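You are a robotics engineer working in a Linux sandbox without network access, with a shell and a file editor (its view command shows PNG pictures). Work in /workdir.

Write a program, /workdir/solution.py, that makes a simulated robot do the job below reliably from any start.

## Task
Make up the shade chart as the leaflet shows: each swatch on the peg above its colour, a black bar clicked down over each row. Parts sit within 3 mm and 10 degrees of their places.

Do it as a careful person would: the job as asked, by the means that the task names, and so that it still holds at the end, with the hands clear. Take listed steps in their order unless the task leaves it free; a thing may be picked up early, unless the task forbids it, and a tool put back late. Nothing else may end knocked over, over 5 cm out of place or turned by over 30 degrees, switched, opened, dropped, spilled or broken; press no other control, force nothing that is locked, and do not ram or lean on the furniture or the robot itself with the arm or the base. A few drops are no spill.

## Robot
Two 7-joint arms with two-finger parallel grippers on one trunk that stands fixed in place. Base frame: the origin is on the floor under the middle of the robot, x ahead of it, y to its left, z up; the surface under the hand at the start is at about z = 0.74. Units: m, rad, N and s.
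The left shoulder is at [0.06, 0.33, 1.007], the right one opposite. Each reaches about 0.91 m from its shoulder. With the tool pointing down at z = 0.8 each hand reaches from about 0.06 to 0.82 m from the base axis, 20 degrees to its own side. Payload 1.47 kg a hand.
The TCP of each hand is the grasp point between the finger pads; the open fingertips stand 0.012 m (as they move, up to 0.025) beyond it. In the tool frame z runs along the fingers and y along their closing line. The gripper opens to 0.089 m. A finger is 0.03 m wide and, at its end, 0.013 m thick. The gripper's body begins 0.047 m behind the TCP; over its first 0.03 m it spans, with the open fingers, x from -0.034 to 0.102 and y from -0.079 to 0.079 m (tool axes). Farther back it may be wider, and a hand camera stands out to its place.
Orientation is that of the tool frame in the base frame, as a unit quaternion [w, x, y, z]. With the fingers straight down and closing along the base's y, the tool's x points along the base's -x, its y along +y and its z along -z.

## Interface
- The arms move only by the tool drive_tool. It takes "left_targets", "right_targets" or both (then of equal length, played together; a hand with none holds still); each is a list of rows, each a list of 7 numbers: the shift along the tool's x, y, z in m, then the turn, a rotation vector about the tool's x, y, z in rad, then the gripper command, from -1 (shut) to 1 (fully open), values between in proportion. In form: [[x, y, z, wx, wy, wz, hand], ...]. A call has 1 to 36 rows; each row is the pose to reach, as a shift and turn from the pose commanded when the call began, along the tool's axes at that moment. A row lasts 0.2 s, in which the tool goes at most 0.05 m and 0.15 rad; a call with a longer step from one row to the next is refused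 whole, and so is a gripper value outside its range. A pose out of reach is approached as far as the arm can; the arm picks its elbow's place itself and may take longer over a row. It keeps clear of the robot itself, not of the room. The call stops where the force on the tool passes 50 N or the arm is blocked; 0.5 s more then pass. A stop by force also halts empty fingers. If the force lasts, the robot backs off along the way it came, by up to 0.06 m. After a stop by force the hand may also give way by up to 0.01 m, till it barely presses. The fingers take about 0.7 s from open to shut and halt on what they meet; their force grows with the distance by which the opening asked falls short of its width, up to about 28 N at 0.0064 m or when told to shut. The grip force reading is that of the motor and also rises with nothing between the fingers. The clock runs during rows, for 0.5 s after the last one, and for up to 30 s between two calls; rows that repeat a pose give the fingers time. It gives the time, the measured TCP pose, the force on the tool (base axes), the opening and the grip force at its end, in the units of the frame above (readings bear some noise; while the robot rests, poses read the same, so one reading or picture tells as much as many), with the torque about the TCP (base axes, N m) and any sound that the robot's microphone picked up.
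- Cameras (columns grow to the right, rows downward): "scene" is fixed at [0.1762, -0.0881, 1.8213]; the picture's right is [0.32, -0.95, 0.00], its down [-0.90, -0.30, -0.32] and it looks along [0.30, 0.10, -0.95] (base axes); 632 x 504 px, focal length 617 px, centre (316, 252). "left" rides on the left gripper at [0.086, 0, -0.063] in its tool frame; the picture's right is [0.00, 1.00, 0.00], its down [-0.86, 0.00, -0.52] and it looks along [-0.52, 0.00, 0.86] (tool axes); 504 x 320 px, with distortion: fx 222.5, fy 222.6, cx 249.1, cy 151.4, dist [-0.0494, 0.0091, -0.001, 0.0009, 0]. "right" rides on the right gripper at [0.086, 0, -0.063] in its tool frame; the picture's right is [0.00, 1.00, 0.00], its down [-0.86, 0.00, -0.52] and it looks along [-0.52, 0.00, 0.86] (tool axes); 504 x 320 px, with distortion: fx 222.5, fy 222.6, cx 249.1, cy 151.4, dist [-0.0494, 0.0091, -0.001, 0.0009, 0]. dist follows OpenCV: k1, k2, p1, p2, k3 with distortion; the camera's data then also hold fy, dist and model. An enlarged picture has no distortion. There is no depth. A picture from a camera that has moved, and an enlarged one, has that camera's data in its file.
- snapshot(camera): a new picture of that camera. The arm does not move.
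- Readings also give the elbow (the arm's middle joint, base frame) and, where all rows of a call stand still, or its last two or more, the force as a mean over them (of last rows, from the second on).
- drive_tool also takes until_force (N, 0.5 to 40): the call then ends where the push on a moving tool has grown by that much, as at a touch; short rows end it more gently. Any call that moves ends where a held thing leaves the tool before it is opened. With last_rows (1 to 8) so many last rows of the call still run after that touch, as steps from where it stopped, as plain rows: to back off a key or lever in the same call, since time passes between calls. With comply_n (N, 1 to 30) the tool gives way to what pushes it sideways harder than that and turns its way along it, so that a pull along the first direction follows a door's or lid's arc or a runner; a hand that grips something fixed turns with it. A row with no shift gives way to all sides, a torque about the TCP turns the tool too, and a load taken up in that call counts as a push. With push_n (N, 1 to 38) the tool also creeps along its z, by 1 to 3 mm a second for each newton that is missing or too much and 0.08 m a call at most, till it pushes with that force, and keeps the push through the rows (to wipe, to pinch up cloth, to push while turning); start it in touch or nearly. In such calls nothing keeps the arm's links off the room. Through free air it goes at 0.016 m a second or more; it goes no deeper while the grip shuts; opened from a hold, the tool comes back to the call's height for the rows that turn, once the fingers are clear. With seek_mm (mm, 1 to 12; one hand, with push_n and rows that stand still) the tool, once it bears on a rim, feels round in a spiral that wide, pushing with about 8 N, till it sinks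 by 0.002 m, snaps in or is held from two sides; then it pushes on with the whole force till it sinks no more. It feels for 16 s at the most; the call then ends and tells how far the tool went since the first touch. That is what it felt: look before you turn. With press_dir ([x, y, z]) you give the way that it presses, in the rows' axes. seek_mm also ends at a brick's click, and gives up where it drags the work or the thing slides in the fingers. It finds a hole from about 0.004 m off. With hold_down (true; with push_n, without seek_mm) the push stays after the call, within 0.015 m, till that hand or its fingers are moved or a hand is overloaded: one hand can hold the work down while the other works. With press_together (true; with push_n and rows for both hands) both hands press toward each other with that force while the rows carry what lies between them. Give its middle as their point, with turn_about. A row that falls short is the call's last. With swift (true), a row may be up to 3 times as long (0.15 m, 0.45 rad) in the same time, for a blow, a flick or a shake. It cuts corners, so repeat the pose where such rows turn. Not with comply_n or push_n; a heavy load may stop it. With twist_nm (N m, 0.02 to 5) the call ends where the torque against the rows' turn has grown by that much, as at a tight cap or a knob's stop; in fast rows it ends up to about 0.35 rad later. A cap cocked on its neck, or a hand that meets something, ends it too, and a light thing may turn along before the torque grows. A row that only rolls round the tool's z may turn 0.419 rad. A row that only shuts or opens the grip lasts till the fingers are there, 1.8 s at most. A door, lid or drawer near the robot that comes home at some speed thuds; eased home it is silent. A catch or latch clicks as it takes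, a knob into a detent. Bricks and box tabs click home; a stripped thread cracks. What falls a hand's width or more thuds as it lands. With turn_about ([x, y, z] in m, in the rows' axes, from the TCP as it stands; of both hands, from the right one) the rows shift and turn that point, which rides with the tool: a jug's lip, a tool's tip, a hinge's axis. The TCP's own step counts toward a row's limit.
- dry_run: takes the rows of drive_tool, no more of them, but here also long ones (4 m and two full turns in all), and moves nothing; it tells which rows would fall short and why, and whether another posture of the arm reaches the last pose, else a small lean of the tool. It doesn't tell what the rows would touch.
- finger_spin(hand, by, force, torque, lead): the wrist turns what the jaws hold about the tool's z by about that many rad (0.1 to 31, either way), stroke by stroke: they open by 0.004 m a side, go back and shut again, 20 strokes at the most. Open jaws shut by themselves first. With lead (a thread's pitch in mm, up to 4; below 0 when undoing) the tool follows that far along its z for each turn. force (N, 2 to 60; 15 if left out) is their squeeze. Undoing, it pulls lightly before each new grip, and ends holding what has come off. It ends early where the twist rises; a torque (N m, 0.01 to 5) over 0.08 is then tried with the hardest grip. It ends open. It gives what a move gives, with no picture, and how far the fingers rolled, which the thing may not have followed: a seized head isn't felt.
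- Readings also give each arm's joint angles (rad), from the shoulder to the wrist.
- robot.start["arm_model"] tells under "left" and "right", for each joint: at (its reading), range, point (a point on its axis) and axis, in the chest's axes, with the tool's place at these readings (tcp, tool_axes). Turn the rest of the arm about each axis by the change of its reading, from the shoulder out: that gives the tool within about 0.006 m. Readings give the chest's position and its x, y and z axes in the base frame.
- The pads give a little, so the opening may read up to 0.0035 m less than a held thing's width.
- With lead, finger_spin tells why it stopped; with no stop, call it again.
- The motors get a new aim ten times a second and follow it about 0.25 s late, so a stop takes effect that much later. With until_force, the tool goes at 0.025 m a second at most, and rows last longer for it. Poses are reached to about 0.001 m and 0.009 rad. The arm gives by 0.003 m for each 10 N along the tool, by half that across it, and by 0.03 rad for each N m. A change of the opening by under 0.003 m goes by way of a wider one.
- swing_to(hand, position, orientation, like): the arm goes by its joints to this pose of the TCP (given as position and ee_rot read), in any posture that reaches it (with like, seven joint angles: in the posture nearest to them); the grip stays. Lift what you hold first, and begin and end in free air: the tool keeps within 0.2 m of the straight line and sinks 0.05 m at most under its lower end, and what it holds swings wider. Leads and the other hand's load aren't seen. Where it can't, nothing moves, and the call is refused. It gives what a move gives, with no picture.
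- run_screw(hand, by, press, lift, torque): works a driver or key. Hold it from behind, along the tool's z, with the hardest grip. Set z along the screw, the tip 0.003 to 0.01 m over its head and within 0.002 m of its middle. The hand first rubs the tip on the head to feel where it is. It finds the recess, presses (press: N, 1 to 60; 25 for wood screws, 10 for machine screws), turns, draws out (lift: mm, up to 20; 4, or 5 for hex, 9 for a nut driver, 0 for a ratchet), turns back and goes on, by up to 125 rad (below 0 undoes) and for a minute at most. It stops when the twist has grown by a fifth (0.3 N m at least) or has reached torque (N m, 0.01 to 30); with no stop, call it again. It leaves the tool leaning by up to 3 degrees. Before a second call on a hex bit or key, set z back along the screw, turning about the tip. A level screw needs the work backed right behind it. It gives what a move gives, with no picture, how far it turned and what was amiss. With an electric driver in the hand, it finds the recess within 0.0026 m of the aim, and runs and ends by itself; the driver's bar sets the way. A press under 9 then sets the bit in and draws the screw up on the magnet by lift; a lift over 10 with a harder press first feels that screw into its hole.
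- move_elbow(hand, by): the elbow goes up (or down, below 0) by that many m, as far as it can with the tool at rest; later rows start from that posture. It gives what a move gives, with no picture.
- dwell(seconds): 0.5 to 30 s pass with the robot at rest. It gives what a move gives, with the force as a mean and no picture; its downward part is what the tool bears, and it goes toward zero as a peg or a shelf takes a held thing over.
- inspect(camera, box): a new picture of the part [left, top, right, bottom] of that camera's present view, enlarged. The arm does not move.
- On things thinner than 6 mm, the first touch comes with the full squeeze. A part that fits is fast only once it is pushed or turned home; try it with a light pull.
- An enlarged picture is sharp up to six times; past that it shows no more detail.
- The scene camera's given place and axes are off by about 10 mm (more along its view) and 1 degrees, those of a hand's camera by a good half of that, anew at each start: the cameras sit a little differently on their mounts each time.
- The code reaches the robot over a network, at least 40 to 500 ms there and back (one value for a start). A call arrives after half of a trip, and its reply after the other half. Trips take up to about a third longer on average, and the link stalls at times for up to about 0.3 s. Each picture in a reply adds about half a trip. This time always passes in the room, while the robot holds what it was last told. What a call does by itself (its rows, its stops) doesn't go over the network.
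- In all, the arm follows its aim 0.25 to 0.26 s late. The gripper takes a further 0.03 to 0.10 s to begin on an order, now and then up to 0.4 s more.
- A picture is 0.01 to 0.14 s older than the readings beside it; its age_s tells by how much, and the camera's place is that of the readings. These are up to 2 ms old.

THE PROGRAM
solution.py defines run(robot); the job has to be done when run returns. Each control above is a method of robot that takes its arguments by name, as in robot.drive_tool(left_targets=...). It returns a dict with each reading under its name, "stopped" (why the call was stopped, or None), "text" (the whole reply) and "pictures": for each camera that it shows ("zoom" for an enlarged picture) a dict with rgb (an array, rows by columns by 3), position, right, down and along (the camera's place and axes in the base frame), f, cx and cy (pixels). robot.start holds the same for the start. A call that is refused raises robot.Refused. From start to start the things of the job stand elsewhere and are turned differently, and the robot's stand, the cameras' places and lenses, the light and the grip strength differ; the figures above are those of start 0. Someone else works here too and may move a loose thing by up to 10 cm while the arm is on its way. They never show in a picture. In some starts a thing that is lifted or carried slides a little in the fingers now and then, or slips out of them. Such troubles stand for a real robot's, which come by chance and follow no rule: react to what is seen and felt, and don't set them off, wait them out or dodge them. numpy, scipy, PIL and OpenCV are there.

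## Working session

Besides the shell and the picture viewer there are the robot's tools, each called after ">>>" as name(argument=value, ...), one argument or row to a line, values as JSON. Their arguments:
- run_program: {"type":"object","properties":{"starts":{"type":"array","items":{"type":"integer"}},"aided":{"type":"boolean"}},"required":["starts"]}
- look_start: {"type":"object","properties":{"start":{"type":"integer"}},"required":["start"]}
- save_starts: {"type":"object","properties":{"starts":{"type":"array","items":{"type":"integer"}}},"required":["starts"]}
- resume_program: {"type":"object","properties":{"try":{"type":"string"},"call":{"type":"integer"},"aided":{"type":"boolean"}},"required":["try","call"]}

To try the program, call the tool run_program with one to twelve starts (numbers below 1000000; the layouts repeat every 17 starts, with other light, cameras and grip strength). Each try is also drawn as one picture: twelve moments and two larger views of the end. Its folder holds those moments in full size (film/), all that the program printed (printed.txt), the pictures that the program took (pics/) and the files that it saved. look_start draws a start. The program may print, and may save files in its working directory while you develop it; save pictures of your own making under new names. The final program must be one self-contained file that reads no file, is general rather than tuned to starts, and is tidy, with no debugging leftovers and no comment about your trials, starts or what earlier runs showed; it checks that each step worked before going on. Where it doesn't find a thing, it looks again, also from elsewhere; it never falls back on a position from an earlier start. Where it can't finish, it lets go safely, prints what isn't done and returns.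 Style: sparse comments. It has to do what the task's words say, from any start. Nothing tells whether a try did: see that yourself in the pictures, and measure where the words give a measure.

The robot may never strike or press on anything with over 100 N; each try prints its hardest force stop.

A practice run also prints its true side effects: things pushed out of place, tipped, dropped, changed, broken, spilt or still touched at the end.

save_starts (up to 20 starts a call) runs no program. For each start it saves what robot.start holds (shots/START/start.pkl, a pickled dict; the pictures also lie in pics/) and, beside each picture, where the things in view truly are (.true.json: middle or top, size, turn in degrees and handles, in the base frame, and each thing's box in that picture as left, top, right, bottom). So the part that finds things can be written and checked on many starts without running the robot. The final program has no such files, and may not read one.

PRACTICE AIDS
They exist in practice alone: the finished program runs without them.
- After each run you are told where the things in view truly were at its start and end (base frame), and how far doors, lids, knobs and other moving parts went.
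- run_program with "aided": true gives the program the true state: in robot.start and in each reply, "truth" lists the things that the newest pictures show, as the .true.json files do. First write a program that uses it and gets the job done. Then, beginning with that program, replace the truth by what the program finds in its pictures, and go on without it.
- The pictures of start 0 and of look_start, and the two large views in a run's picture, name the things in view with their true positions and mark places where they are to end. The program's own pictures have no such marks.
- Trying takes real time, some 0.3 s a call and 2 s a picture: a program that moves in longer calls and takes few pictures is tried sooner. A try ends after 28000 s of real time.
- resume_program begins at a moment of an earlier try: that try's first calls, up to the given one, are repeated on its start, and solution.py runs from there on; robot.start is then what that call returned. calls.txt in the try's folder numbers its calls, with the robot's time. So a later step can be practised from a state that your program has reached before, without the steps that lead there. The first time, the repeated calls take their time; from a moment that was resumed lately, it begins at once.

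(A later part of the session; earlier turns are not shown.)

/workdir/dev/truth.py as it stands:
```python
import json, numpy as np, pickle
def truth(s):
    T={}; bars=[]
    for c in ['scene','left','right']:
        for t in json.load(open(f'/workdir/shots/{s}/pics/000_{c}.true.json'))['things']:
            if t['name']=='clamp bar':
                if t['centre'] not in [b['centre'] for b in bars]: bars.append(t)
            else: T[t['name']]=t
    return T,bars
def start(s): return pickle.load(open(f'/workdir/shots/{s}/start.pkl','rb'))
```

```bash
cd /workdir; cat src/p5z_grips.py src/p6_body.py src/p7_plan.py src/p8_arm.py
```

```text
SWATCH_POINTS = np.vstack([TUFT_POINTS, box(*TAB), edge(rectangle(*TAB), 0.005)[:, :3]])
BAR_POINTS = edge(rectangle(*BAR), 0.008)[:, :3]
BOARD_POINTS = np.vstack([edge(rectangle(*BOARD[:2], 0), 0.008)[:, :3], PEGS + (0, 0, PEG_TOP),
                          grid(ROWS, (-POST_Y, POST_Y), (POST_SHOULDER, POST_TOP))])
SWATCH_BULK = np.array([(0, 0, 0.008, 0.008), (-0.045, 0, 0.008, 0.01)])
BAR_BULK = grid(np.linspace(-0.11, 0.11, 5), [0], [0.007], [0.008])


def fingertip(opening):
    """How far the fingers end beyond the TCP."""
    return TIP - FINGER_LINK + np.sqrt(FINGER_LINK ** 2 - np.maximum(opening / 2 - 0.009, 0) ** 2)


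def hand_poses(x, y, yaw, lean, clearance, width=0.0):
    """Tool poses that bring the fingertips to a place, so high over its level; leaning puts the camera on top."""
    tip = fingertip(width)
    ahead = -tip * np.sin(lean) + PAD * np.clip(lean / 0.7, -1, 1) * np.cos(lean)
    height = clearance + tip * np.cos(lean) + PAD * abs(np.sin(lean))
    return pose(x, y, height, yaw) @ pose(-ahead, pitch=lean) @ TOOL_DOWN


class Grips:
    """Ways to take hold of a thing: the tool's poses in its frame, the widths gripped, and what speaks against each."""

    def __init__(self, poses, widths, penalties, exact):
        self.poses, self.widths, self.penalties, self.exact = poses, widths + 0 * penalties, penalties, exact

    @classmethod
    def on_tab(cls):
        """Set back a little, so that the pads stay clear of the tuft."""
        yaw, lean = grid((0, np.pi), (-0.3, -0.15, 0, 0.2, 0.4, 0.6, 0.8, 0.95)).T
        return cls(pose(0.0025) @ hand_poses(0, 0, yaw, lean, 0.002), 2 * TAB[1], 0.8 * abs(lean) + 0.05 * yaw, True)

    @classmethod
    def anyhow(cls):
        """Grips that are good enough to shift a swatch."""
        x, yaw, lean = grid((0, -0.034), np.radians(np.arange(0, 360, 15)), (-0.25, 0, 0.35, 0.7, 0.95)).T
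        points = apply(inv(pose(x, yaw=yaw)), SWATCH_POINTS)
        across = np.where(abs(points[..., 0]) < PAD, points[..., 1], np.nan)
        low, high = np.nanmin(across, 1), np.nanmax(across, 1)
        poses = pose(x, yaw=yaw) @ hand_poses(0, (low + high) / 2, 0, lean, 0.001, high - low)
        return cls(poses, high - low, 0.5 * abs(lean) + 1.5 * abs(np.sin(yaw)) - 15 * x, False)

    @classmethod
    def on_bar(cls):
        """Off its middle, so that the hand's camera sees one of the holes."""
        x, yaw, lean = grid((-0.04, -0.075), (0, np.pi), (-0.2, 0, 0.25, 0.5, 0.8)).T
        return cls(pose(yaw=yaw) @ hand_poses(x, 0, 0, lean, 0.0015), 2 * BAR[1], abs(lean) - 30 * (x + 0.04), True)

    def crowding(self, T, obstacles):
        """How much other things are in the way of the fingers."""
        x, y, z = np.moveaxis(apply(inv(T @ self.poses), obstacles), -1, 0)
        reach = self.widths[:, None] / 2 + FINGER + 0.004
        return 300 * np.maximum(0.005 - np.max([abs(x) - PAD, abs(y) - reach, z - TIP], 0).min(1), 0)


def approach(T):
    """For tool poses at the work: the pose from which the hand comes down, and the pose itself."""
    return np.stack([raised(T @ pose(z=-0.035), 0.035), T], -3)


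def revolve(axis, angles):
    K, a = np.cross(np.eye(3), axis), angles[:, None, None]
    return np.eye(3) + np.sin(a) * K + (1 - np.cos(a)) * (K @ K)


class Linkage:
    """The kinematics and the bulk of one arm, for many postures at once."""

    # Spheres in the tool frame: x, y, z, radius.
    HAND = np.array([(x, y, z, 0.022) for x in (-0.014, 0.014) for y in (-0.058, 0, 0.058) for z in (-0.067, -0.11)]
                    + [(0.086, 0, -0.065, 0.024), (0.05, 0, -0.075, 0.025), (0, 0, -0.15, 0.048),
                       (0, 0.02, -0.025, 0.022), (0, -0.02, -0.025, 0.022)])
    TIPS = np.array([(x, y, 0.019, 0.006) for x in (-0.011, 0.011) for y in (-0.018, 0.018)])

    def __init__(self, start, side):
        model = start['arm_model'][side]
        self.outward = 1 if side == 'left' else -1
        self.at, limits = np.array(model['at']), np.array(model['range'])
        self.points = np.array(model['point']) + start['chest position']
        self.axes = np.array(model['axis']) / norm(model['axis'], axis=1)[:, None]
        self.tool = pose(*(np.array(model['tcp']) + start['chest position']))
        self.tool[:3, :3] = Rotation.from_matrix(np.transpose(model['tool_axes'])).as_matrix()
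        self.shoulder = self.points[0]
        self.low = np.maximum(limits[:, 0] + 0.12, (-9, -9, -9, 0.62, -9, 0.33, -9))
        self.high = np.minimum(limits[:, 1] - 0.12, (9, 9, 9, 2.85, 9, 2.1, 9))

    def forward(self, q):
        T = np.tile(np.eye(4), (len(q), 1, 1))
        points, axes = [], []
        for i in range(7):
            points.append(apply(T, self.points[i]))
            axes.append(T[:, :3, :3] @ self.axes[i])
            T[:, :3, :3] = T[:, :3, :3] @ revolve(self.axes[i], q[:, i] - self.at[i])
            T[:, :3, 3] = points[-1] - T[:, :3, :3] @ self.points[i]
        return T @ self.tool, np.stack(points, 1), np.stack(axes, 1)

    def guess(self, targets, swivel):
        reach = apply(targets, (0, 0, -0.247)) - self.shoulder
        q = np.tile([0, 0.5, 0, 1.6, 0, 1.0, 0], (len(targets), 1))
        q[:, 2] = 2 * swivel * self.axes[0, 2]
        q[:, 0] = np.arctan2(reach[:, 1], reach[:, 0]) * self.axes[0, 2] - q[:, 2]
        tool, _, axes = self.forward(q)
        D = inv(tool) @ targets
        q[:, 6] = np.arctan2(D[:, 1, 0] - D[:, 0, 1], D[:, 0, 0] + D[:, 1, 1]) * (axes[:, 6] * tool[:, :3, 2]).sum(1)
        return q

    def solve(self, targets, swivel, q=None):
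        """Postures that reach the targets with the elbow swivelled to the right by so much, and which of them do."""
        q = self.guess(targets, swivel) if q is None else q.copy()
        todo = np.arange(len(q))
        for _ in range(20):
            tool, points, axes = self.forward(q[todo])
            turn = Rotation.from_matrix(targets[todo, :3, :3] @ np.swapaxes(tool[:, :3, :3], 1, 2)).as_rotvec()
            error = np.c_[targets[todo, :3, 3] - tool[:, :3, 3], 0.3 * turn, 0.3 * (swivel[todo] - axes[:, 3, 2])]
            sway = np.cross(axes, axes[:, 3:4])[..., 2:] * (np.arange(7) < 3)[:, None]
            J = np.concatenate([np.cross(axes, tool[:, None, :3, 3] - points), 0.3 * axes, 0.3 * sway], 2)
            step = np.linalg.solve(J @ np.swapaxes(J, 1, 2) + 2e-5 * np.eye(7), J @ error[..., None])[..., 0]
            q[todo] += step / np.maximum(1, abs(step).max(1, keepdims=True) / 0.5)
            q[:, [3, 5]] = np.maximum(q[:, [3, 5]], self.low[[3, 5]] + 1e-3)
            todo = todo[norm(error, axis=1) > 3e-4]
            if not len(todo):
                break
        twisted = np.cos(q[:, 2]) < 0
        q[twisted, :3] = q[twisted, :3] * (1, -1, 1) + (np.pi, 0, np.pi)
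        q = (q + np.pi) % (2 * np.pi) - np.pi
        good = ((q > self.low) & (q < self.high)).all(1)
        good[todo] = False
        return q, good

    def spheres(self, q):
        """The tool's poses, and middles and radii of spheres that cover column, upper arm, forearm and hand."""
        tool, points, axes = self.forward(q)
        shoulder, elbow, wrist, out = points[:, 1], points[:, 3], points[:, 5], self.outward * axes
        links = [shoulder - (0, 0, 0.16), shoulder - (0, 0, 0.08), shoulder, (shoulder + points[:, 2]) / 2, points[:, 2],
                 elbow + 0.085 * out[:, 3], elbow + 0.02 * out[:, 3], 0.65 * elbow + 0.35 * wrist,
                 0.3 * elbow + 0.7 * wrist + 0.06 * out[:, 5], wrist + 0.072 * out[:, 5], wrist, points[:, 6]]
        middles = np.concatenate([np.stack(links, 1), apply(tool, self.HAND[:, :3])], 1)
        return tool, middles, np.r_[np.full(len(links), 0.05), self.HAND[:, 3]]


class Room:
    """What the arms have to keep clear of."""

    def __init__(self, table, wall, board, leaflet):
        self.table, self.wall, self.board, self.leaflet = table, wall, board, leaflet

    def upright_gaps(self, middles, radii):
        x, y, z = np.moveaxis(apply(inv(self.leaflet), middles), -1, 0)
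        sine, cosine = np.sin(LEAFLET_LEAN), np.cos(LEAFLET_LEAN)
        leaflet = np.max([z * cosine - x * sine, abs(y) - LEAFLET_WIDTH / 2, z - LEAFLET_LENGTH * sine], 0)
        behind = self.leaflet[0, 3] + 0.22 - middles[..., 0]
        return (np.stack([self.wall - middles[..., 1], leaflet, behind], 1) - radii).min(-1)

    def height(self, middles, radii):
        """Above the table, or above the posts where the board is."""
        x, y, _ = np.moveaxis(apply(inv(self.board), middles), -1, 0)
        outside = np.maximum(abs(x) - BOARD[0], abs(y) - BOARD[1]) - radii
        return (middles[..., 2] - radii - self.table - np.clip(BOARD[2] + PEG_TOP - outside, 0, BOARD[2] + PEG_TOP)).min(-1)


class Planner:
    """Finds postures for one arm and ways between them."""

    SWIVELS = (0.3, 0.1, 0.55)
    MARGINS = np.array([0.012, 0.02, 0.02, 0.04, 0.04, 0.008, 0.03])

    def __init__(self, start, side, room):
        self.linkage, self.room = Linkage(start, side), room
        self.q = np.array(start[side + '_joint angles'])
        self.other, self.random = None, np.random.default_rng(0)

    def gaps(self, q, load):
        """Room to spare toward wall, leaflet, back wall, the arm itself and the other, under the hand and under its load."""
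        tool, middles, radii = self.linkage.spheres(q)
        _, others, other_radii = self.other.linkage.spheres(self.other.q[None])
        apart = (cdist(middles.reshape(-1, 3), others[0]) - other_radii).min(1).reshape(len(q), -1) - radii
        folded = norm(middles[:, 9:, None] - middles[:, None, :4], axis=-1).min(2) - radii[9:] - radii[0]
        load = np.vstack([Linkage.TIPS, load])
        ends = apply(tool, load[:, :3])
        upright = self.room.upright_gaps(np.concatenate([middles, ends], 1), np.r_[radii, load[:, 3]])
        return tool, np.c_[upright, folded.min(1), apart.min(1), self.room.height(middles, radii), self.room.height(ends, load[:, 3])] - self.MARGINS

    def postures(self, chains, load=NO_LOAD, alone=False):
        """For each chain of tool poses the best posture at its first pose, and its cost (infinite if there is none)."""
        swivel = np.repeat(self.SWIVELS, len(chains))
        chains = np.concatenate([chains] * len(self.SWIVELS))
        first, good = self.linkage.solve(chains[:, 0], swivel)
        cost = np.where(good, 0.3 * abs(swivel - self.SWIVELS[0]), np.inf)
        for k in range(chains.shape[1]):
            live = np.flatnonzero(np.isfinite(cost))
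            if not len(live):
                break
            q, good = self.linkage.solve(chains[live, k], swivel[live], first[live])
            gaps = self.gaps(q, load)[1]
            upright = gaps[:, :4 if alone else 5].min(1)
            good &= (upright > 0) & (gaps[:, 5] > 0) & (abs(q - first[live])[:, 4:].max(1) < 1)
            strain = np.maximum([15 * (0.03 - upright), 0.55 - q[:, 5], 0.9 - q[:, 3], 0.6 * (abs(q[:, 4]) - 1.6)], 0).sum(0)
            cost[live] += np.where(good, strain / chains.shape[1], np.inf)
        cost = cost.reshape(len(self.SWIVELS), -1)
        return first.reshape(*cost.shape, 7)[cost.argmin(0), np.arange(cost.shape[1])], cost.min(0)

    def swings(self, starts, ends, load, least):
        """The lengths of straight swings in joint space; infinite where one is not clear or strays."""
        along = np.linspace(0, 1, 20)[:, None]
        tool, gaps = self.gaps((starts[:, None] + along * (ends - starts)[:, None]).reshape(-1, 7), load)
        path = tool[:, :3, 3].reshape(len(starts), -1, 3)
        stray = norm(path - path[:, :1] - along * (path[:, -1:] - path[:, :1]), axis=-1).max(1)
        sink = path[:, [0, -1], 2].min(1) - path[..., 2].min(1)
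        clear = (gaps >= least).reshape(len(starts), -1).all(1) & (stray < 0.15) & (sink < 0.035)
        return np.where(clear, norm(np.diff(path, axis=1) * (1, 1, 2), axis=-1).sum(1) + 0.05 * norm(ends - starts, axis=1), np.inf)

    def route(self, start, goal, load, direct=True):
        """The postures to swing through on the way to the goal, or None."""
        least = np.minimum(self.gaps(np.array([start, goal]), load)[1].min(0) - 0.004, 0)
        if direct and np.isfinite(self.swings(start[None], goal[None], load, least)[0]):
            return [goal]
        for spread in (0.08, 0.2, 0.4):
            share = np.repeat(self.random.uniform(0.1, 0.9, (150, 2)), (6, 1), axis=1)
            vias = start + share * (goal - start) + self.random.normal(0, spread, (150, 7))
            vias = np.clip(vias, self.linkage.low, self.linkage.high)
            vias = vias[(self.gaps(vias, load)[1] > 0.005).all(1)]
            if len(vias):
                length = sum(self.swings(vias, np.tile(end, (len(vias), 1)), load, least) for end in (start, goal))
                if np.isfinite(length.min()):
                    return [vias[length.argmin()], goal]
        return None


def twist(T):
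    return np.r_[T[:3, 3], Rotation.from_matrix(T[:3, :3]).as_rotvec()]


class Arm(Planner):
    """One arm with its hand and camera."""

    def __init__(self, robot, side, room):
        super().__init__(robot.start, side, room)
        self.robot, self.side = robot, side
        self.read(robot.start)
        self.lens, self.lens_tool, self.aim = Picture(robot.start['pictures'][side]), self.T, self.T
        self.mount, self.width, self.parked = np.zeros(6), FULL_OPEN, False
        self.held, self.bulk, self.heard = None, NO_LOAD, ''

    @property
    def load(self):
        return NO_LOAD if self.held is None else np.c_[apply(self.held, self.bulk[:, :3]), self.bulk[:, 3]]

    def read(self, reply):
        w, *xyz = reply[self.side + '_ee_rot']
        self.T = pose(*reply[self.side + '_position'])
        self.T[:3, :3] = Rotation.from_quat([*xyz, w]).as_matrix()
        self.q = np.array(reply[self.side + '_joint angles'])
        self.opening, self.force = reply[self.side + '_opening'], np.array(reply[self.side + '_contact_force'])

    def command(self, control, target, **arguments):
        """Send a move; tell whether something stopped it."""
        try:
            reply = control(**arguments)
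        except self.robot.Refused as refusal:
            raise NoWay(f'the {self.side} arm was refused a move: {refusal}') from refusal
        self.read(reply)
        self.aim, self.parked = self.T if reply['stopped'] else target, False
        self.heard += ''.join(line for line in reply['text'].splitlines() if line.startswith('heard'))
        if self.held is not None and self.opening < 0.006:
            self.held = None
            raise Lost('it slipped out of the fingers')
        return bool(reply['stopped'])

    def slide(self, target, **options):
        """A straight move of the tool; it makes up for most of the last move's error."""
        row = twist(inv(self.T) @ target) - 0.3 * twist(inv(self.T) @ self.aim)
        n = int(min(36, 1 + max(norm(row[:3]) / 0.025, norm(row[3:]) / 0.12)))
        rows = [[*(row * k / n).tolist(), 2 * self.width / FULL_OPEN - 1] for k in range(1, n + 1)]
        return self.command(self.robot.drive_tool, target, **{self.side + '_targets': rows}, **options)

    def grip(self, width):
        self.width = min(float(width), FULL_OPEN)
        self.command(self.robot.drive_tool, self.aim, **{self.side + '_targets': [[0.0] * 6 + [2 * self.width / FULL_OPEN - 1]]})

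    def descend(self, target, heights, force):
        """Step down toward a pose until the hand meets that force; tell how far above the pose it then is."""
        for height in heights:
            if self.slide(raised(target, height), until_force=force) or self.force[2] > force:
                break
        return self.T[2, 3] - target[2, 3]

    def rise(self):
        """Straight up, and back along the fingers, until the hand is over everything on the table."""
        if self.gaps(self.q[None], self.load)[1][0, -1] < 0.01:
            start = self.T
            self.slide(raised(start, 0.02))
            self.slide(approach(start)[0])

    def release(self, play):
        width, self.held = self.opening + play, None
        self.grip(width)
        self.rise()

    def swing(self, goal):
        """In stages where the load would tip far in one go."""
        up = self.linkage.forward(np.linspace(self.q, goal, 20))[0][:, 2, :3]
        tipping = 0 if self.held is None else norm(np.diff(up, axis=0), axis=1).sum()
        for q in np.linspace(self.q, goal, 2 + int(tipping / 0.45))[1:]:
            target = self.linkage.forward(q[None])[0][0]
            *xyz, w = Rotation.from_matrix(target[:3, :3]).as_quat().tolist()
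            if self.command(self.robot.swing_to, target, hand=self.side, position=target[:3, 3].tolist(),
                            orientation=[w, *xyz], like=q.tolist()):
                raise Trouble(f'the {self.side} arm was stopped on its way')

    def detour(self, goal):
        """A way to a posture by way of one high over the table."""
        middle = self.room.board[:3, 3] + (-0.05, 0.15 * self.linkage.outward, 0)
        stops, cost = self.postures(self.lookouts(middle, 0.28)[0][:, None], self.load)
        for k in np.argsort(cost + abs(stops - (self.q + goal) / 2).max(1))[:4]:
            legs = self.route(self.q, stops[k], self.load), self.route(stops[k], goal, self.load)
            if np.isfinite(cost[k]) and all(legs):
                return legs[0] + legs[1]
        raise NoWay(f'the {self.side} arm finds no way')

    def travel(self, goal):
        """Swing to a posture; where a swing is refused, try another way."""
        for attempt in range(3):
            way = self.route(self.q, goal, self.load, direct=attempt == 0) or self.detour(goal)
            with contextlib.suppress(NoWay):
                for q in way:
                    self.swing(q)
                return
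        raise NoWay(f'the {self.side} arm is refused every way')

    def go(self, chains, penalty=0.0):
        """Go to the first pose of the best of these chains of poses, and tell which that is."""
        self.rise()
        q, cost = self.postures(chains, self.load)
        cost += penalty + 0.06 * abs(q - self.q).max(1)
        for k in np.argsort(cost)[:min(5, np.isfinite(cost).sum())]:
            with contextlib.suppress(NoWay):
                self.travel(q[k])
                return k
        raise NoWay(f'the {self.side} arm cannot get there')

    def park(self):
        if not self.parked:
            yaws = np.linspace(-np.pi, np.pi, 12, endpoint=False)
            x, y = (0.33, 0.30) if self.side == 'left' else (0.36, -0.46)
            self.go((pose(x, y, self.room.table + 0.24, yaws) @ TOOL_DOWN)[:, None])
            self.parked = True

    def take_turn(self):
        """Get the other arm out of the way, and the fingers out of the camera's view."""
        self.other.park()
        if self.held is None and self.width < FULL_OPEN:
            self.rise()
            self.grip(FULL_OPEN)

    def lookouts(self, point, distance):
        """Tool poses from which the camera faces a point, and how slanted each view is."""
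        yaw, lean, aside = grid(np.linspace(-np.pi, np.pi, 12, endpoint=False), (-0.2, 0.1, 0.4, 0.7), (0.1, 0.3)).T
        T = pose(*point, yaw, lean) @ TOOL_DOWN
        sight = np.stack([-np.sin(CAMERA_TILT - aside), 0 * yaw, np.cos(CAMERA_TILT - aside)], -1)
        return T @ pose(*(-distance * sight - CAMERA).T), abs(CAMERA_TILT - aside - lean)

    def look(self, points=None):
        """A picture from the hand's camera, enlarged to these points of the room if any are given."""
        if points is None:
            picture = Picture(self.robot.snapshot(camera=self.side)['pictures'][self.side], self.mount)
        else:
            picture = Picture(self.robot.inspect(camera=self.side, box=self.window(points))['pictures']['zoom'], self.mount)
        finger = np.vstack([grid((-PAD, PAD), (0, 0.013), [0]), grid((-PAD, PAD), (0, 0.022), [-0.055])])
        for side in (1, -1):
            picture.hide(apply(self.T, (finger + (0, self.opening / 2, fingertip(self.opening))) * (1, side, 1)))
        return picture

    def window(self, points):
        pixels = self.lens.remount(self.mount).project(apply(self.lens_tool @ inv(self.T), points))
        size = np.array(self.lens.log.shape[1::-1])
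        pixels = np.clip(pixels, 0, size)
        half = size / 2 * np.clip(1.2 * (np.ptp(pixels, axis=0) / size).max(), 0.2, 1)
        middle = np.clip((pixels.min(0) + pixels.max(0)) / 2, half, size - half)
        return np.r_[middle - half, middle + half].round().astype(int).tolist()

    def views(self, point, distances, half=None):
        """Pictures of a place: the first from straight above, the others from directions as different as can be."""
        self.take_turn()
        pictures, taken = [], []
        for distance in distances:
            poses, slant = self.lookouts(point, distance)
            places, axes = apply(poses, CAMERA) - point, poses[:, :3, :3].reshape(-1, 9)
            traits = np.c_[2 * places / distance, axes]
            taken.append(traits[self.go(poses[:, None], -cdist(traits, taken).min(1) if taken else slant)])
            pictures.append(self.look(None if half is None else point + grid((-half, half), (-half, half), [0])))
        return pictures
```

```bash
cd /workdir; cat src/p9_job.py; cat dev/build.sh dev/harness.py dev/ed.py dev/load.py
```

```text
class Part:
    """A loose part: its seat in the board's frame, and where it lies (None while that is not known)."""

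    def __init__(self, name, seat):
        self.name, self.seat = name, seat
        self.T, self.done, self.attempts = None, False, 0


class Swatch(Part):
    model, points, bulk = staticmethod(swatch_model), SWATCH_POINTS, SWATCH_BULK
    grips = Grips.on_tab(), Grips.anyhow()
    # The ways onto the seat, how deep the peg goes in, and how well a pose is known before a close look.
    entries, entry_penalties = pose()[None], np.zeros(1)
    depth = PEG_TOP
    doubt = (0.002, 0.002, 0.0005, 0.06, 0.01, 0.01)


class Bar(Part):
    model, points, bulk = staticmethod(bar_model), BAR_POINTS, BAR_BULK
    grips = Grips.on_bar(),
    turns = grid((0, np.pi), (0, -0.12, 0.12, -0.2, 0.2, -0.26, 0.26, -0.32, 0.32))
    entries, entry_penalties = pose(yaw=turns[:, 0], roll=turns[:, 1]), 12 * abs(turns[:, 1])
    depth = POST_TOP - POST_SHOULDER
    doubt = (0.002, 0.0015, 0.0015, 0.01, 0.012, 0.005)


def colour_features(colours):
    """Hue counts for more than brightness."""
    return colours - 0.65 * np.mean(colours, -1, keepdims=True)


class Scene:
    """What is known of the table, and the looks that keep it up to date."""

    def __init__(self, robot):
        self.robot, self.random = robot, np.random.default_rng(0)
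        pictures = [Picture(data) for data in robot.start['pictures'].values()]
        board = self.spot_board(pictures)
        wall = min(find_wall(pictures, board, TABLE)[0], 0.5) - 0.02
        self.room = Room(TABLE, wall, board, find_leaflet(pictures, board, TABLE)[0] @ pose(-0.02))
        self.arms = self.left, self.right = Arm(robot, 'left', self.room), Arm(robot, 'right', self.room)
        self.left.other, self.right.other = self.right, self.left
        self.swatches = [Swatch(f'swatch {k + 1}', pose(*peg)) for k, peg in enumerate(PEGS)]
        self.bars = [Bar(f'bar {k + 1}', pose(x, 0, POST_SHOULDER, np.pi / 2)) for k, x in enumerate(ROWS)]
        self.colours, self.table_points, self.leads = None, [], []

    @staticmethod
    def spot_board(pictures):
        return max((guess for p in pictures for guess in board_guesses(p, pose(0.58, 0, TABLE + BOARD[2]), 0.35, np.pi)), key=score)[0]

    def get_bearings(self):
        pictures = self.calibrate(self.right) + self.calibrate(self.left)
        self.colours = dot_colours(pictures[-5:], self.room.board)
        pictures += self.left.views(np.array([self.room.board[0, 3] + 0.06, 0.33, TABLE]), [0.32])
        self.room.leaflet = find_leaflet(pictures, self.room.board, TABLE)[0]
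        self.room.wall = min(find_wall(pictures, self.room.board, TABLE)[0], 0.6) - 0.005

    def calibrate(self, arm):
        """Work out from several views of the board where it lies and how the hand's camera sits on its mount."""
        model = board_model()
        for _ in range(4):
            pictures = arm.views(self.room.board[:3, 3], (0.30, 0.22, 0.26, 0.2, 0.24))
            first, _ = max((find_board(pictures[0], model, self.room.board @ pose(yaw=yaw), 0.16, 1.0) for yaw in (0, np.pi)), key=score)
            level = pose(*first[:2, 3], self.room.board[2, 3], heading(first))
            seen = [find_board(picture, model, level, 0.03, 0.15)[0] for picture in pictures]
            sightings = [Sighting(p, model, T, 0.002) for p, T in zip(pictures, seen)]

            def misses(x):
                for picture in pictures:
                    picture.remount(x[:6])
                return np.concatenate([s.misses(level @ pose(*x[6:])) for s in sightings])

            spread = [0.005] * 3 + [0.008] * 3 + [0.02, 0.02, 0.0005, 0.05]
            x = adjust(misses, np.zeros(10), spread, (30, 10, 4, 2, 1, 1, 1))
            misses(x)
            board = level @ pose(*x[6:])
            if min(s.agreement(board) for s in sightings) > 0.7:
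                arm.mount, self.room.board = x[:6], board
                return pictures
            arm.park()
            self.room.board = self.spot_board([Picture(self.robot.snapshot(camera='scene')['pictures']['scene'])])
        raise Trouble('the board was not found')

    def follow_board(self, picture):
        """The board is loose, so its place is measured anew whenever it matters; tell whether it has stayed put."""
        model = board_model(*([k for k, part in enumerate(parts) if part.done] for parts in (self.swatches, self.bars)))
        before, doubt = self.room.board, (0.003, 0.003, 0.015)
        board, quality = fit([picture], model, lying(before), doubt, 0.003)
        if quality < 0.8:
            T, _ = find_board(picture, model, before, 0.13, 0.7)
            moved, better = fit([picture], model, lying(pose(*T[:2, 3], before[2, 3], heading(T))), doubt, 0.003)
            if better > quality + 0.08:
                board, quality = moved, better
        if quality < 0.42:
            raise Trouble('the board is not where it was')
        self.room.board = board
        return difference(before, board)[0] < 0.008

    @staticmethod
    def look_past(arm, part):
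        picture = arm.look()
        picture.hide(apply(arm.T @ arm.held, part.points))
        return picture

    def look_at_board(self, arm):
        for picture in (arm.views(self.room.board[:3, 3] + self.jitter(k * 0.02), [0.26 + 0.03 * k])[0] for k in range(3)):
            with contextlib.suppress(Trouble):
                self.follow_board(picture)
                return picture
        raise Trouble('the board was not found')

    def jitter(self, size):
        return self.random.uniform(-size, size, 3) * (1, 1, 0)

    def may_lie_at(self, T):
        """Whether a loose part could be there: not inside the board, the leaflet or the robot, and not a seated one."""
        x, y, z = apply(inv(self.room.board), T[:3, 3])
        over_board = abs(x) < BOARD[0] + 0.007 and abs(y) < BOARD[1] + 0.007
        if T[0, 3] < 0.16 or self.room.upright_gaps(T[None, None, :3, 3], 0).min() < 0 or over_board and z < -0.005:
            return False
        return not any(part.done and norm(part.seat[:2, 3] - (x, y)) < 0.008 for part in self.swatches + self.bars)

    def swatch_lookouts(self):
        """Places to look at: where something was lost, beside the board, and then all round."""
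        x, y = self.room.board[:2, 3]
        near, far = np.linspace(y + 0.21, self.room.wall - 0.13, 2)
        beside = [(x - 0.11, near), (x + 0.05, near), (x + 0.21, near), (x + 0.21, far), (x + 0.05, far), (x - 0.11, far)]
        around = grid(x + np.array([-0.16, -0.02, 0.12, 0.26]), np.arange(y - 0.22, far + 0.1, 0.15))
        around = sorted(around, key=lambda at: norm(at - (x, near)))
        return [np.array([*at, TABLE]) + self.jitter(0.015) for at in self.leads + beside + around]

    def survey_swatches(self):
        """Find all loose swatches and tell them apart by matching their colours to the dots."""
        wanted = [k for k, swatch in enumerate(self.swatches) if not swatch.done]
        found, matches = [], []
        for centre in self.swatch_lookouts():
            arm = self.left if centre[1] > self.room.board[1, 3] - 0.05 else self.right
            try:
                picture, = arm.views(centre, [0.28], 0.095)
            except NoWay:
                continue
            for level in (0, BOARD[2])[:1 + (norm(centre - self.room.board[:3, 3]) < 0.18)]:
                found += find_swatches(picture, centre + (0, 0, level), 0.17, self.may_lie_at)
            found.sort(key=score, reverse=True)
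            distinct = [f for k, f in enumerate(found) if not any(overlap(f[0], other[0]) for other in found[:k])]
            if distinct:
                tufts = colour_features(np.array([colour for _, _, colour in distinct]) + 0.15)
                cost = cdist(tufts, colour_features(self.colours[wanted]), 'sqeuclidean')
                pairs = zip(*linear_sum_assignment(cost - 0.3 * np.array([[f[1]] for f in distinct])))
                matches = [(wanted[j], distinct[i][0]) for i, j in pairs if cost[i, j] < 0.3]
            if len(matches) == len(wanted):
                break
        for k in wanted:
            self.swatches[k].T = dict(matches).get(k)
        self.table_points += [apply(T, SWATCH_POINTS) for _, T in matches]

    def survey_bars(self):
        wanted = [bar for bar in self.bars if not bar.done]
        x, y = self.room.board[:2, 3]
        for at in self.leads + [(x, y - 0.26), (x - 0.1, y - 0.36), (x + 0.1, y - 0.36), (x, y), (x, y + 0.26)]:
            centre = np.array([*at, TABLE]) + self.jitter(0.015)
            with contextlib.suppress(NoWay):
                found = find_bars(self.right.views(centre, [0.33] * 4, 0.17), centre, 0.26, self.may_lie_at)
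                if found:
                    for bar, (T, _) in itertools.zip_longest(wanted, found[:len(wanted)], fillvalue=(None, 0)):
                        bar.T = T
                    return

    def survey(self, part):
        self.look_at_board(self.left if isinstance(part, Swatch) else self.right)
        self.survey_swatches() if isinstance(part, Swatch) else self.survey_bars()
        if part.T is None:
            raise Lost('it was not found')

    @staticmethod
    def measure(picture, part, T):
        """The part's pose in a picture that should show it near a pose, or None if it is not there."""
        T, quality = fit([picture], part.model, loose(T), part.doubt, 0.002)
        return T if quality > 0.55 else None

    @staticmethod
    def measure_hold(arm, part):
        """How the part sits between the fingers. One view tells little of depth, so that is kept unless the part has slid."""
        T = arm.T @ arm.held
        points = apply(T, part.points)
        picture = arm.look(points[norm(points - apply(arm.T, CAMERA), axis=1) < 0.14])
        firm, quality = fit([picture], part.model, lying(T), (0.001, 0.0004, 0.005), 0.001)
        if quality < 0.75 or difference(T, firm)[0] > 0.0015:
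            slid, better = fit([picture], part.model, loose(T), (0.005, 0.0004, 0.003, 0.005, 0.15, 0.005), 0.002)
            if better > quality + 0.08:
                firm, quality = slid, better
        if quality < 0.4:
            raise Trouble('it has shifted in the fingers')
        arm.held = inv(arm.T) @ firm

    def obstacles(self, part):
        board = self.room.board
        others = [apply(board @ p.seat if p.done else p.T, p.points) for p in self.swatches + self.bars
                  if p is not part and (p.done or p.T is not None)]
        return np.vstack([apply(board, BOARD_POINTS), *others])


class Job(Scene):
    ATTEMPTS = 9
    DETOUR = 4

    def carry_out(self):
        self.get_bearings()
        while not all(swatch.done for swatch in self.swatches):
            self.fit_all(self.swatches)
            self.review()
        self.fit_all(self.bars)

    def fit_all(self, parts):
        for part in parts:
            while not part.done:
                self.attempt(part)
            self.leads = []

    def attempt(self, part):
        part.attempts += 1
        try:
            if part.T is None:
                self.survey(part)
            arm, grips = self.pick_up(part)
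            if grips.exact and np.isfinite(self.seating_costs(arm, part, arm.held[None])[0]):
                self.put_on(arm, part)
            else:
                self.set_down(arm, part)
        except Trouble as trouble:
            self.let_go(part)
            part.T = None
            if part.attempts >= self.ATTEMPTS:
                raise Trouble(f'{part.name}: {trouble}') from trouble
        if part.attempts > self.ATTEMPTS:
            raise Trouble(f'{part.name} does not stay in its place')

    def seating_costs(self, arm, part, holds):
        """How hard it is for the arm to reach the seat with the part held in each of these ways."""
        targets = self.room.board @ part.seat @ part.entries @ inv(holds)[:, None]
        costs = arm.postures(approach(targets.reshape(-1, 4, 4)), alone=True)[1]
        return (costs.reshape(len(holds), -1) + part.entry_penalties).min(1)

    def choose_grip(self, part):
        """The arm and the kind of grip that are best for the part, and the penalty of each such grip."""
        options = []
        for grips, arm in itertools.product(part.grips, self.arms):
            onward = self.seating_costs(arm, part, inv(grips.poses)) if grips.exact else np.inf
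            penalty = grips.penalties + grips.crowding(part.T, self.obstacles(part)) + 0.3 * arm.parked
            penalty += np.minimum(onward, self.DETOUR) if isinstance(part, Swatch) else onward
            penalty += self.random.uniform(0, 0.25 * (part.attempts - 1), len(penalty))
            costs = penalty + arm.postures(approach(part.T @ grips.poses), alone=True)[1]
            options.append(((arm, grips, penalty), -costs.min()))
        return max(options, key=score)[0]

    def pick_up(self, part):
        arm, grips, penalty = self.choose_grip(part)
        arm.take_turn()
        k = arm.go(approach(part.T @ grips.poses), penalty)
        self.leads = [part.T[:2, 3]]
        part.T = self.measure(arm.look(apply(part.T, part.points)), part, part.T)
        if part.T is None:
            raise Lost('it is no longer where it was')
        target = part.T @ grips.poses[k]
        arm.grip(grips.widths[k] + 0.012)
        if arm.descend(target, (0.02, 0.008, 0.003, 0), 3) > 0.005:
            raise Trouble('something is in the way of the fingers')
        if arm.force[2] > 2:
            arm.slide(raised(arm.T, 0.001))
        arm.grip(0)
        if arm.opening < 0.008 or grips.exact and abs(arm.opening - grips.widths[k]) > 0.002:
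            raise Lost(f'the fingers closed to {arm.opening:.3f} m')
        # The fingers centre and align what they grip; only its place along the pads varies.
        arm.held, arm.bulk = inv(grips.poses[k]), part.bulk
        arm.held[[0, 2], 3] = (inv(arm.T) @ part.T)[[0, 2], 3]
        return arm, grips

    def hover_over_seat(self, arm, part):
        """Bring the part to just above its seat; give the tool pose that seats it."""
        for _ in range(4):
            held = arm.held
            k = arm.go(approach(self.room.board @ part.seat @ part.entries @ inv(held)), part.entry_penalties)
            seat = part.seat @ part.entries[k]
            if self.follow_board(self.look_past(arm, part)):
                arm.descend(self.room.board @ seat @ inv(held), [part.depth + 0.01], 3)
                steady = self.follow_board(self.look_past(arm, part))
                self.measure_hold(arm, part)
                if steady and difference(held, arm.held)[1] < 0.15:
                    return self.room.board @ seat @ inv(arm.held)
        raise Trouble('it cannot be lined up with its seat')

    def put_on(self, arm, part):
        heights = part.depth * np.array([1.6, 1.3, 1.1, 0.8, 0.5, 0.2, -0.1])
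        for x, y in ((0, 0), (0.0015, 0), (-0.0015, 0), (0, 0.001), (0, -0.001)):
            arm.heard = ''
            target = self.hover_over_seat(arm, part)
            seat = self.room.board @ part.seat
            if arm.descend(seat @ pose(x, y) @ inv(seat) @ target, heights, 4) < 0.6 * part.depth:
                break
        else:
            raise Trouble('it does not go onto its seat')
        arm.release(0.006)
        self.leads = [seat[:2, 3]]
        arm.take_turn()
        part.T = self.measure(arm.look(apply(seat, part.points)), part, seat)
        if isinstance(part, Bar):
            self.click_down(arm, part)
        else:
            part.done = self.in_seat(part, 0.0027, 0.14)

    def in_seat(self, part, distance, angle):
        if part.T is None:
            return False
        seat, middle = self.room.board @ part.seat, part.points.mean(0)
        return norm(apply(part.T, middle) - apply(seat, middle)) < distance and difference(part.T, seat)[1] < angle

    def click_down(self, arm, bar):
        """Press on both ends with shut fingers; each end snaps home."""
        yaw, lean = grid(np.linspace(0, 2 * np.pi, 12, endpoint=False), (0, 0.25, 0.5)).T
        arm.grip(0)
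        for force in (12, 24):
            heights = []
            for end in (-0.08, 0.08):
                poses = self.room.board @ bar.seat @ hand_poses(end, 0, yaw, lean, BAR[2])
                target = poses[arm.go(approach(poses), lean + 0.3 * abs(np.sin(yaw)))]
                heights.append(arm.descend(target, (0.012, 0.005, 0.002, 0, -0.002, -0.004, -0.007, -0.01), force))
                arm.rise()
            level = max(np.abs(heights)) < 0.0025
            if level and arm.heard.count('snap') >= 2:
                break
        bar.done = level and ('snap' in arm.heard or self.in_seat(bar, 0.005, 0.03))
        if not bar.done:
            raise Trouble('it does not click down')

    def review(self):
        """Another look at all swatches before the bars cover them."""
        self.look_at_board(self.left)
        for row in itertools.batched(self.swatches, len(COLUMNS)):
            seats = [self.room.board @ swatch.seat for swatch in row]
            picture = self.left.look(np.vstack(apply(np.array(seats), SWATCH_POINTS)))
            for swatch, seat in zip(row, seats):
                swatch.T = self.measure(picture, swatch, seat)
                swatch.done = self.in_seat(swatch, 0.003, 0.16)

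    def free_places(self, arm, swatch):
        """Poses on the bare table from which a swatch can go on to its peg, and the cost of that."""
        corners = apply(self.room.board, box(*BOARD[:2], 0))
        known = ConvexHull(np.vstack([corners, *self.table_points])[:, :2]).equations
        x, y = self.room.board[:2, 3]
        spots = grid(x + np.arange(-0.2, 0.25, 0.02), y + np.arange(0.17, 0.5, 0.02), [TABLE])
        room = cdist(spots[:, :2], self.obstacles(swatch)[:, :2]).min(1)
        inside = -(spots[:, :2] @ known[:, :2].T + known[:, 2]).max(1)
        rating = 30 * np.maximum(0.055 - room, 0) + 30 * np.maximum(0.02 - inside, 0) + 2 * norm(spots[:, :2] - (x - 0.1, y), axis=1)
        best = np.argsort(rating)[:16:4]
        index, yaw = grid(best, np.linspace(0, 2 * np.pi, 12, endpoint=False)).T
        places = pose(*spots[index.astype(int)].T, yaw) @ pose(0.02)
        grips, onward = swatch.grips[0], []
        for other in self.arms:
            costs = self.seating_costs(other, swatch, inv(grips.poses)) + grips.penalties
            for k in np.argsort(costs)[:5]:
                onward.append(costs[k] + other.postures(approach(places @ grips.poses[k]), alone=True)[1])
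        return places, rating[index.astype(int)] + np.minimum(np.min(onward, 0), 2 * self.DETOUR)

    def set_down(self, arm, part):
        """Lay a swatch on a free spot of the table, or a bar where it came from."""
        places, penalty = self.free_places(arm, part) if isinstance(part, Swatch) else (part.T[None], 0.0)
        place = places[arm.go(approach(places @ inv(arm.held)), penalty)]
        arm.descend(place @ inv(arm.held), (0.02, 0.008, 0.003, 0, -0.003, -0.006), 3)
        arm.release(0.008)
        part.T, self.leads = place, [place[:2, 3]]

    def let_go(self, part):
        """Free both hands without dropping anything."""
        for arm in self.arms:
            with contextlib.suppress(Trouble):
                if arm.held is not None:
                    self.set_down(arm, part)
            with contextlib.suppress(Trouble):
                if arm.held is not None:
                    arm.descend(arm.T, -np.arange(0.03, arm.T[2, 3] - TABLE + 0.03, 0.03), 3)
            if arm.width == 0:
                self.leads = [arm.T[:2, 3]]
                arm.release(0.008)

    def withdraw(self):
        for arm in self.arms:
            with contextlib.suppress(Trouble):
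                arm.park()


def run(robot):
    job = Job(robot)
    try:
        job.carry_out()
    except Trouble as trouble:
        missing = ', '.join(part.name for part in job.swatches + job.bars if not part.done)
        print(f'Stopped because of {trouble}. Not done: {missing or "the last check"}.')
    job.withdraw()
#!/bin/bash
cd /workdir; cat src/p*.py > /tmp/body.py
if [ -z "$1" ]; then cp /tmp/body.py solution.py; else cat /tmp/body.py dev/harness.py dev/$1.py > solution.py; fi
python -m py_compile solution.py && wc -l solution.py
import pickle, time as _time, sys as _sys, traceback as _tb
np.set_printoptions(precision=4, suppress=True, linewidth=250)
LOG = []; FITS = []; DBG = open('debug.txt', 'w', buffering=1); SPY = None
def dbg(*a): print(f'[{SPY.n if SPY else 0} p{len(LOG) - 1}]', *a, file=DBG)
def _stack(k=2, n=5):
    f = _sys._getframe(k); out = []
    while f and len(out) < n:
        if f.f_code.co_name not in ('<genexpr>', 'wrapped', '<lambda>', 'call'): out.append(f.f_code.co_name)
        f = f.f_back
    return out
class Spy:
    def __init__(self, robot):
        self.r, self.start, self.Refused, self.last, self.n = robot, robot.start, robot.Refused, robot.start, 0
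        self.truth = robot.start.get('truth'); self.job = None; self.seen = set()
    def __getattr__(self, name):
        def call(**kw):
            try:
                reply = getattr(self.r, name)(**kw)
            except self.Refused as e:
                dbg('REFUSED', name, e, kw); raise
            self.n += 1
            if reply.get('pictures'):
                self.truth = reply.get('truth')
                side = kw['camera']; arm = getattr(self.job, side, None); pic = list(reply['pictures'].values())[0]
                LOG.append(dict(n=self.n, side=side, stack=_stack(), pic=pic, truth=self.truth, T=getattr(arm, 'T', None), mount=getattr(arm, 'mount', None),
                                opening=getattr(arm, 'opening', None), board=self.job.room.board, held=getattr(arm, 'held', None), done=[p.done for p in self.job.swatches + self.job.bars]))
            else:
                self.last = reply
                notes = [l[:200] for l in reply['text'].split('\n') if not l.startswith(('left_', 'right_', 'chest', 'time', 'stops so far', 'hardest')) and 'changed by as much' not in l and 'joints allow a turn' not in l]
                if notes: dbg('NOTE', name, _stack()[1:4], notes, reply['stopped'] if reply['stopped'] and 'changed by' not in reply['stopped'] else '')
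                if name == 'swing_to':
                    dq = abs(np.array(reply[kw['hand'] + '_joint angles']) - kw['like'])
                    if dq.max() > 0.35: dbg('POSTURE', np.round(kw['like'], 2), reply[kw['hand'] + '_joint angles'])
            return reply
        return call
def _err(T, model):
    out = []
    for t in SPY.truth or []:
        c, a = np.array(t['centre']), np.radians(t['yaw'])
        if model is swatch_model and 'swatch' in t['name']: d = apply(inv(T), c) - (-0.023, 0, 0.006); y = a + np.pi / 2 - heading(T)
        elif model is bar_model and t['name'] == 'clamp bar': d = apply(inv(T), c) - (0, 0, 0.0045); y = (a - heading(T) + np.pi / 2) % np.pi - np.pi / 2
        elif model not in (swatch_model, bar_model) and t['name'] == 'shade board': d = (apply(inv(T), c)) * (1, 1, 0); y = a + np.pi / 2 - heading(T)
        else: continue
        out.append((norm(d), f"true {t['name'].split()[0]} d {np.round(d * 1000, 1)} yaw {np.degrees((y + np.pi) % (2 * np.pi) - np.pi):.1f} tilt {t['tilt']}"))
    return min(out)[1] if out else ''
_fit = fit
def fit(pictures, model, place, spread, gap):
    T, q = _fit(pictures, model, place, spread, gap)
    st = _stack(); T0 = place(*np.zeros(len(spread))); w = twist(inv(T0) @ T)
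    FITS.append(dict(pics=[k for k, l in enumerate(LOG) if any(l['pic'] is p.data for p in pictures)], stack=st, T0=T0, T=T, q=q, spread=spread, gap=gap))
    if st[0] not in ('find_swatches', 'find_board') or (q > 0.7 and st[0] == 'find_swatches'):
        dbg('  fit', '<'.join(st[:2]), f'q {q:.2f} shift', np.round(w[:3] * 1000, 1), np.round(np.degrees(w[3:]), 1), _err(T, model))
    return T, q
def _wrap(cls, name, before=None, after=None):
    f = getattr(cls, name)
    def wrapped(self, *a, **k):
        if before: dbg(before(self, *a, **k))
        try:
            r = f(self, *a, **k)
        except Trouble as e:
            if not getattr(e, 'told', 0):
                e.told = 1; dbg('TROUBLE in', name, type(e).__name__, e); TROUBLES.append(f'{SPY.n}:{name}:{e}')
            raise
        if after: dbg(after(self, r, *a, **k))
        return r
    setattr(cls, name, wrapped)
TROUBLES = []
_wrap(Job, 'attempt', lambda s, p: f'=== {p.name} attempt {p.attempts + 1} t={SPY.last["time"]}', lambda s, r, p: f'--- done {p.done}')
_wrap(Job, 'calibrate', None, lambda s, r, a: f'cal {a.side} {a.mount} board {s.room.board[:3, 3]} {heading(s.room.board):.3f} {_err(s.room.board, None)}')
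_wrap(Job, 'get_bearings', None, lambda s, r: f'wall {s.room.wall:.3f} leaflet {s.room.leaflet[:3, 3]} {heading(s.room.leaflet):.2f}')
_wrap(Job, 'survey', lambda s, p: f'survey leads {s.leads}', lambda s, r, p: 'surveyed ' + ' '.join(f'{q.name}:{None if q.T is None else np.round(q.T[:3, 3], 3)}' for q in (s.swatches if p in s.swatches else s.bars) if not q.done))
_wrap(Job, 'pick_up', None, lambda s, r, p: f'picked {r[0].side} exact {r[1].exact} opening {r[0].opening} held {np.round(r[0].held[:3, 3] * 1000, 1)} lean {np.degrees(np.arccos(min(1, -r[0].T[2, 2]))):.0f} cam side {r[0].held[0, 0]:.1f}')
for _n in ('put_on', 'set_down', 'review', 'let_go', 'click_down'): _wrap(Job, _n, lambda s, *a, _n=_n: _n)
_wrap(Arm, 'descend', None, lambda s, r, T, h, f: f'  descend {_stack(3)[0]} to {r * 1000:.1f} F {s.force} off {np.round((s.T[:2, 3] - T[:2, 3]) * 1000, 1)} {s.heard}')
_Job = Job
class Job(_Job):
    def __init__(self, robot):
        SPY.job = self; super().__init__(robot)
_run = run
def run(robot):
    global SPY
    SPY = Spy(robot); t0 = _time.process_time()
    try:
        (experiment if 'experiment' in globals() else _run)(SPY)
    except Exception:
        dbg(_tb.format_exc()); print(_tb.format_exc()[-700:])
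    job = SPY.job
    print('t', SPY.last['time'], 'cpu', round(_time.process_time() - t0), 'calls', SPY.n, 'pics', len(LOG), 'attempts', [p.attempts for p in job.swatches + job.bars], [t[:70] for t in TROUBLES[:6]])
    for l in LOG: l['pic'] = dict(l['pic'], rgb=cv2.imencode('.png', l['pic']['rgb'])[1])
    pickle.dump((LOG, dict(room=vars(job.room), mounts={a.side: a.mount for a in job.arms}, fits=FITS)), open('log.pkl', 'wb'))
def sub(f,a,b,n=1):
    f='/workdir/'+f; s=open(f).read(); assert a in s,(f,a); open(f,'w').write(s.replace(a,b,n))
def between(f,a,b,new):
    f='/workdir/'+f; s=open(f).read(); i=s.index(a); j=s.index(b,i) if b else len(s); open(f,'w').write(s[:i]+new+s[j:])
import glob, pickle, time, sys
for f in sorted(glob.glob('/workdir/src/p*.py')): exec(compile(open(f).read(), f, 'exec'))
from truth import truth, start
np.set_printoptions(precision=4, suppress=True, linewidth=200)
def show(a): return np.clip(np.nan_to_num(np.exp(a))-8,0,255).astype(np.uint8)
def write(im, name='a'): cv2.imwrite(f'/workdir/view/{name}.png', np.ascontiguousarray(im[..., ::-1]))
def tile(ims, cols):
    h=max(i.shape[0] for i in ims); w=max(i.shape[1] for i in ims)
    ims=[np.pad(i,((0,h-i.shape[0]),(0,w-i.shape[1]),(0,0))) for i in ims]; ims+= [0*ims[0]]*(-len(ims)%cols)
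    return np.vstack([np.hstack(ims[k:k+cols]) for k in range(0,len(ims),cols)])
def line(im, pic, P, col=(255,0,0), closed=True):
    cv2.polylines(im,[(pic.project(np.array(P))*16).astype(np.int32)],closed,col,1,cv2.LINE_AA,4)
def wrap(a): return (a+np.pi)%(2*np.pi)-np.pi
def true_board(t): return pose(*t['centre'][:2],0.754,np.radians(t['yaw']+90))
def true_swatch(t): return pose(*t['centre'][:2],t['centre'][2]-0.006,np.radians(t['yaw']+90))@pose(0.023)
def log(run):
    L, extra = pickle.load(open(glob.glob(f'/workdir/runs/{run}/log.pkl')[0], 'rb'))
    for l in L:
        l['pic'] = dict(l['pic'], rgb=cv2.imdecode(l['pic']['rgb'], 1))
        l['P'] = Picture(l['pic'], extra['mounts'][l['side']] if l['side'] != 'scene' else np.zeros(6))
        l['things'] = {t['name']: t for t in l['truth'] or []}
    return L, extra
def small(im, k): return cv2.resize(im, None, fx=k, fy=k, interpolation=cv2.INTER_AREA)
NAMES='black brown beige white red orange yellow pink purple blue green grey'.split()
def dots(im, P, shape, T, col=(255,0,0), k=1):
    for u in P.project(apply(T, shape[:, :3])): cv2.circle(im, tuple((((u+.5)*k-.5)*16).astype(int)), 16, col, -1, cv2.LINE_AA, 4)
def overlay(P, model, T, col=(255,0,0), im=None):
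    im = P.data['rgb'].copy() if im is None else im
    dots(im, P, model(apply(inv(T), P.origin)), T, col); return im
def bar_error(T, bars):
    def err(b):
        c=apply(T,(0,0,BAR[2]/2)); a=np.radians(b['yaw']); d=c-b['centre']
        return np.r_[1000*(d[0]*np.cos(a)+d[1]*np.sin(a)),1000*(-d[0]*np.sin(a)+d[1]*np.cos(a)),1000*d[2],np.degrees(wrap(2*(heading(T)-a))/2),abs(np.degrees(np.arcsin(T[2,0])))-b['tilt']]
    return min((err(b) for b in bars),key=norm)
def bright(P,g=0.6): return np.clip((P.data['rgb']/255)**g*255,0,255).astype(np.uint8)
def masked(l):
    P=l['P']; finger = np.vstack([grid((-PAD, PAD), (0, 0.013), [0]), grid((-PAD, PAD), (0, 0.022), [-0.055])])
    for side in (1,-1): P.hide(apply(l['T'], (finger + (0, l['opening'] / 2, fingertip(l['opening']))) * (1, side, 1)))
    return P
def label(im,t): cv2.putText(im,str(t),(4,14),0,0.5,(255,255,0),1,cv2.LINE_AA); return im
```

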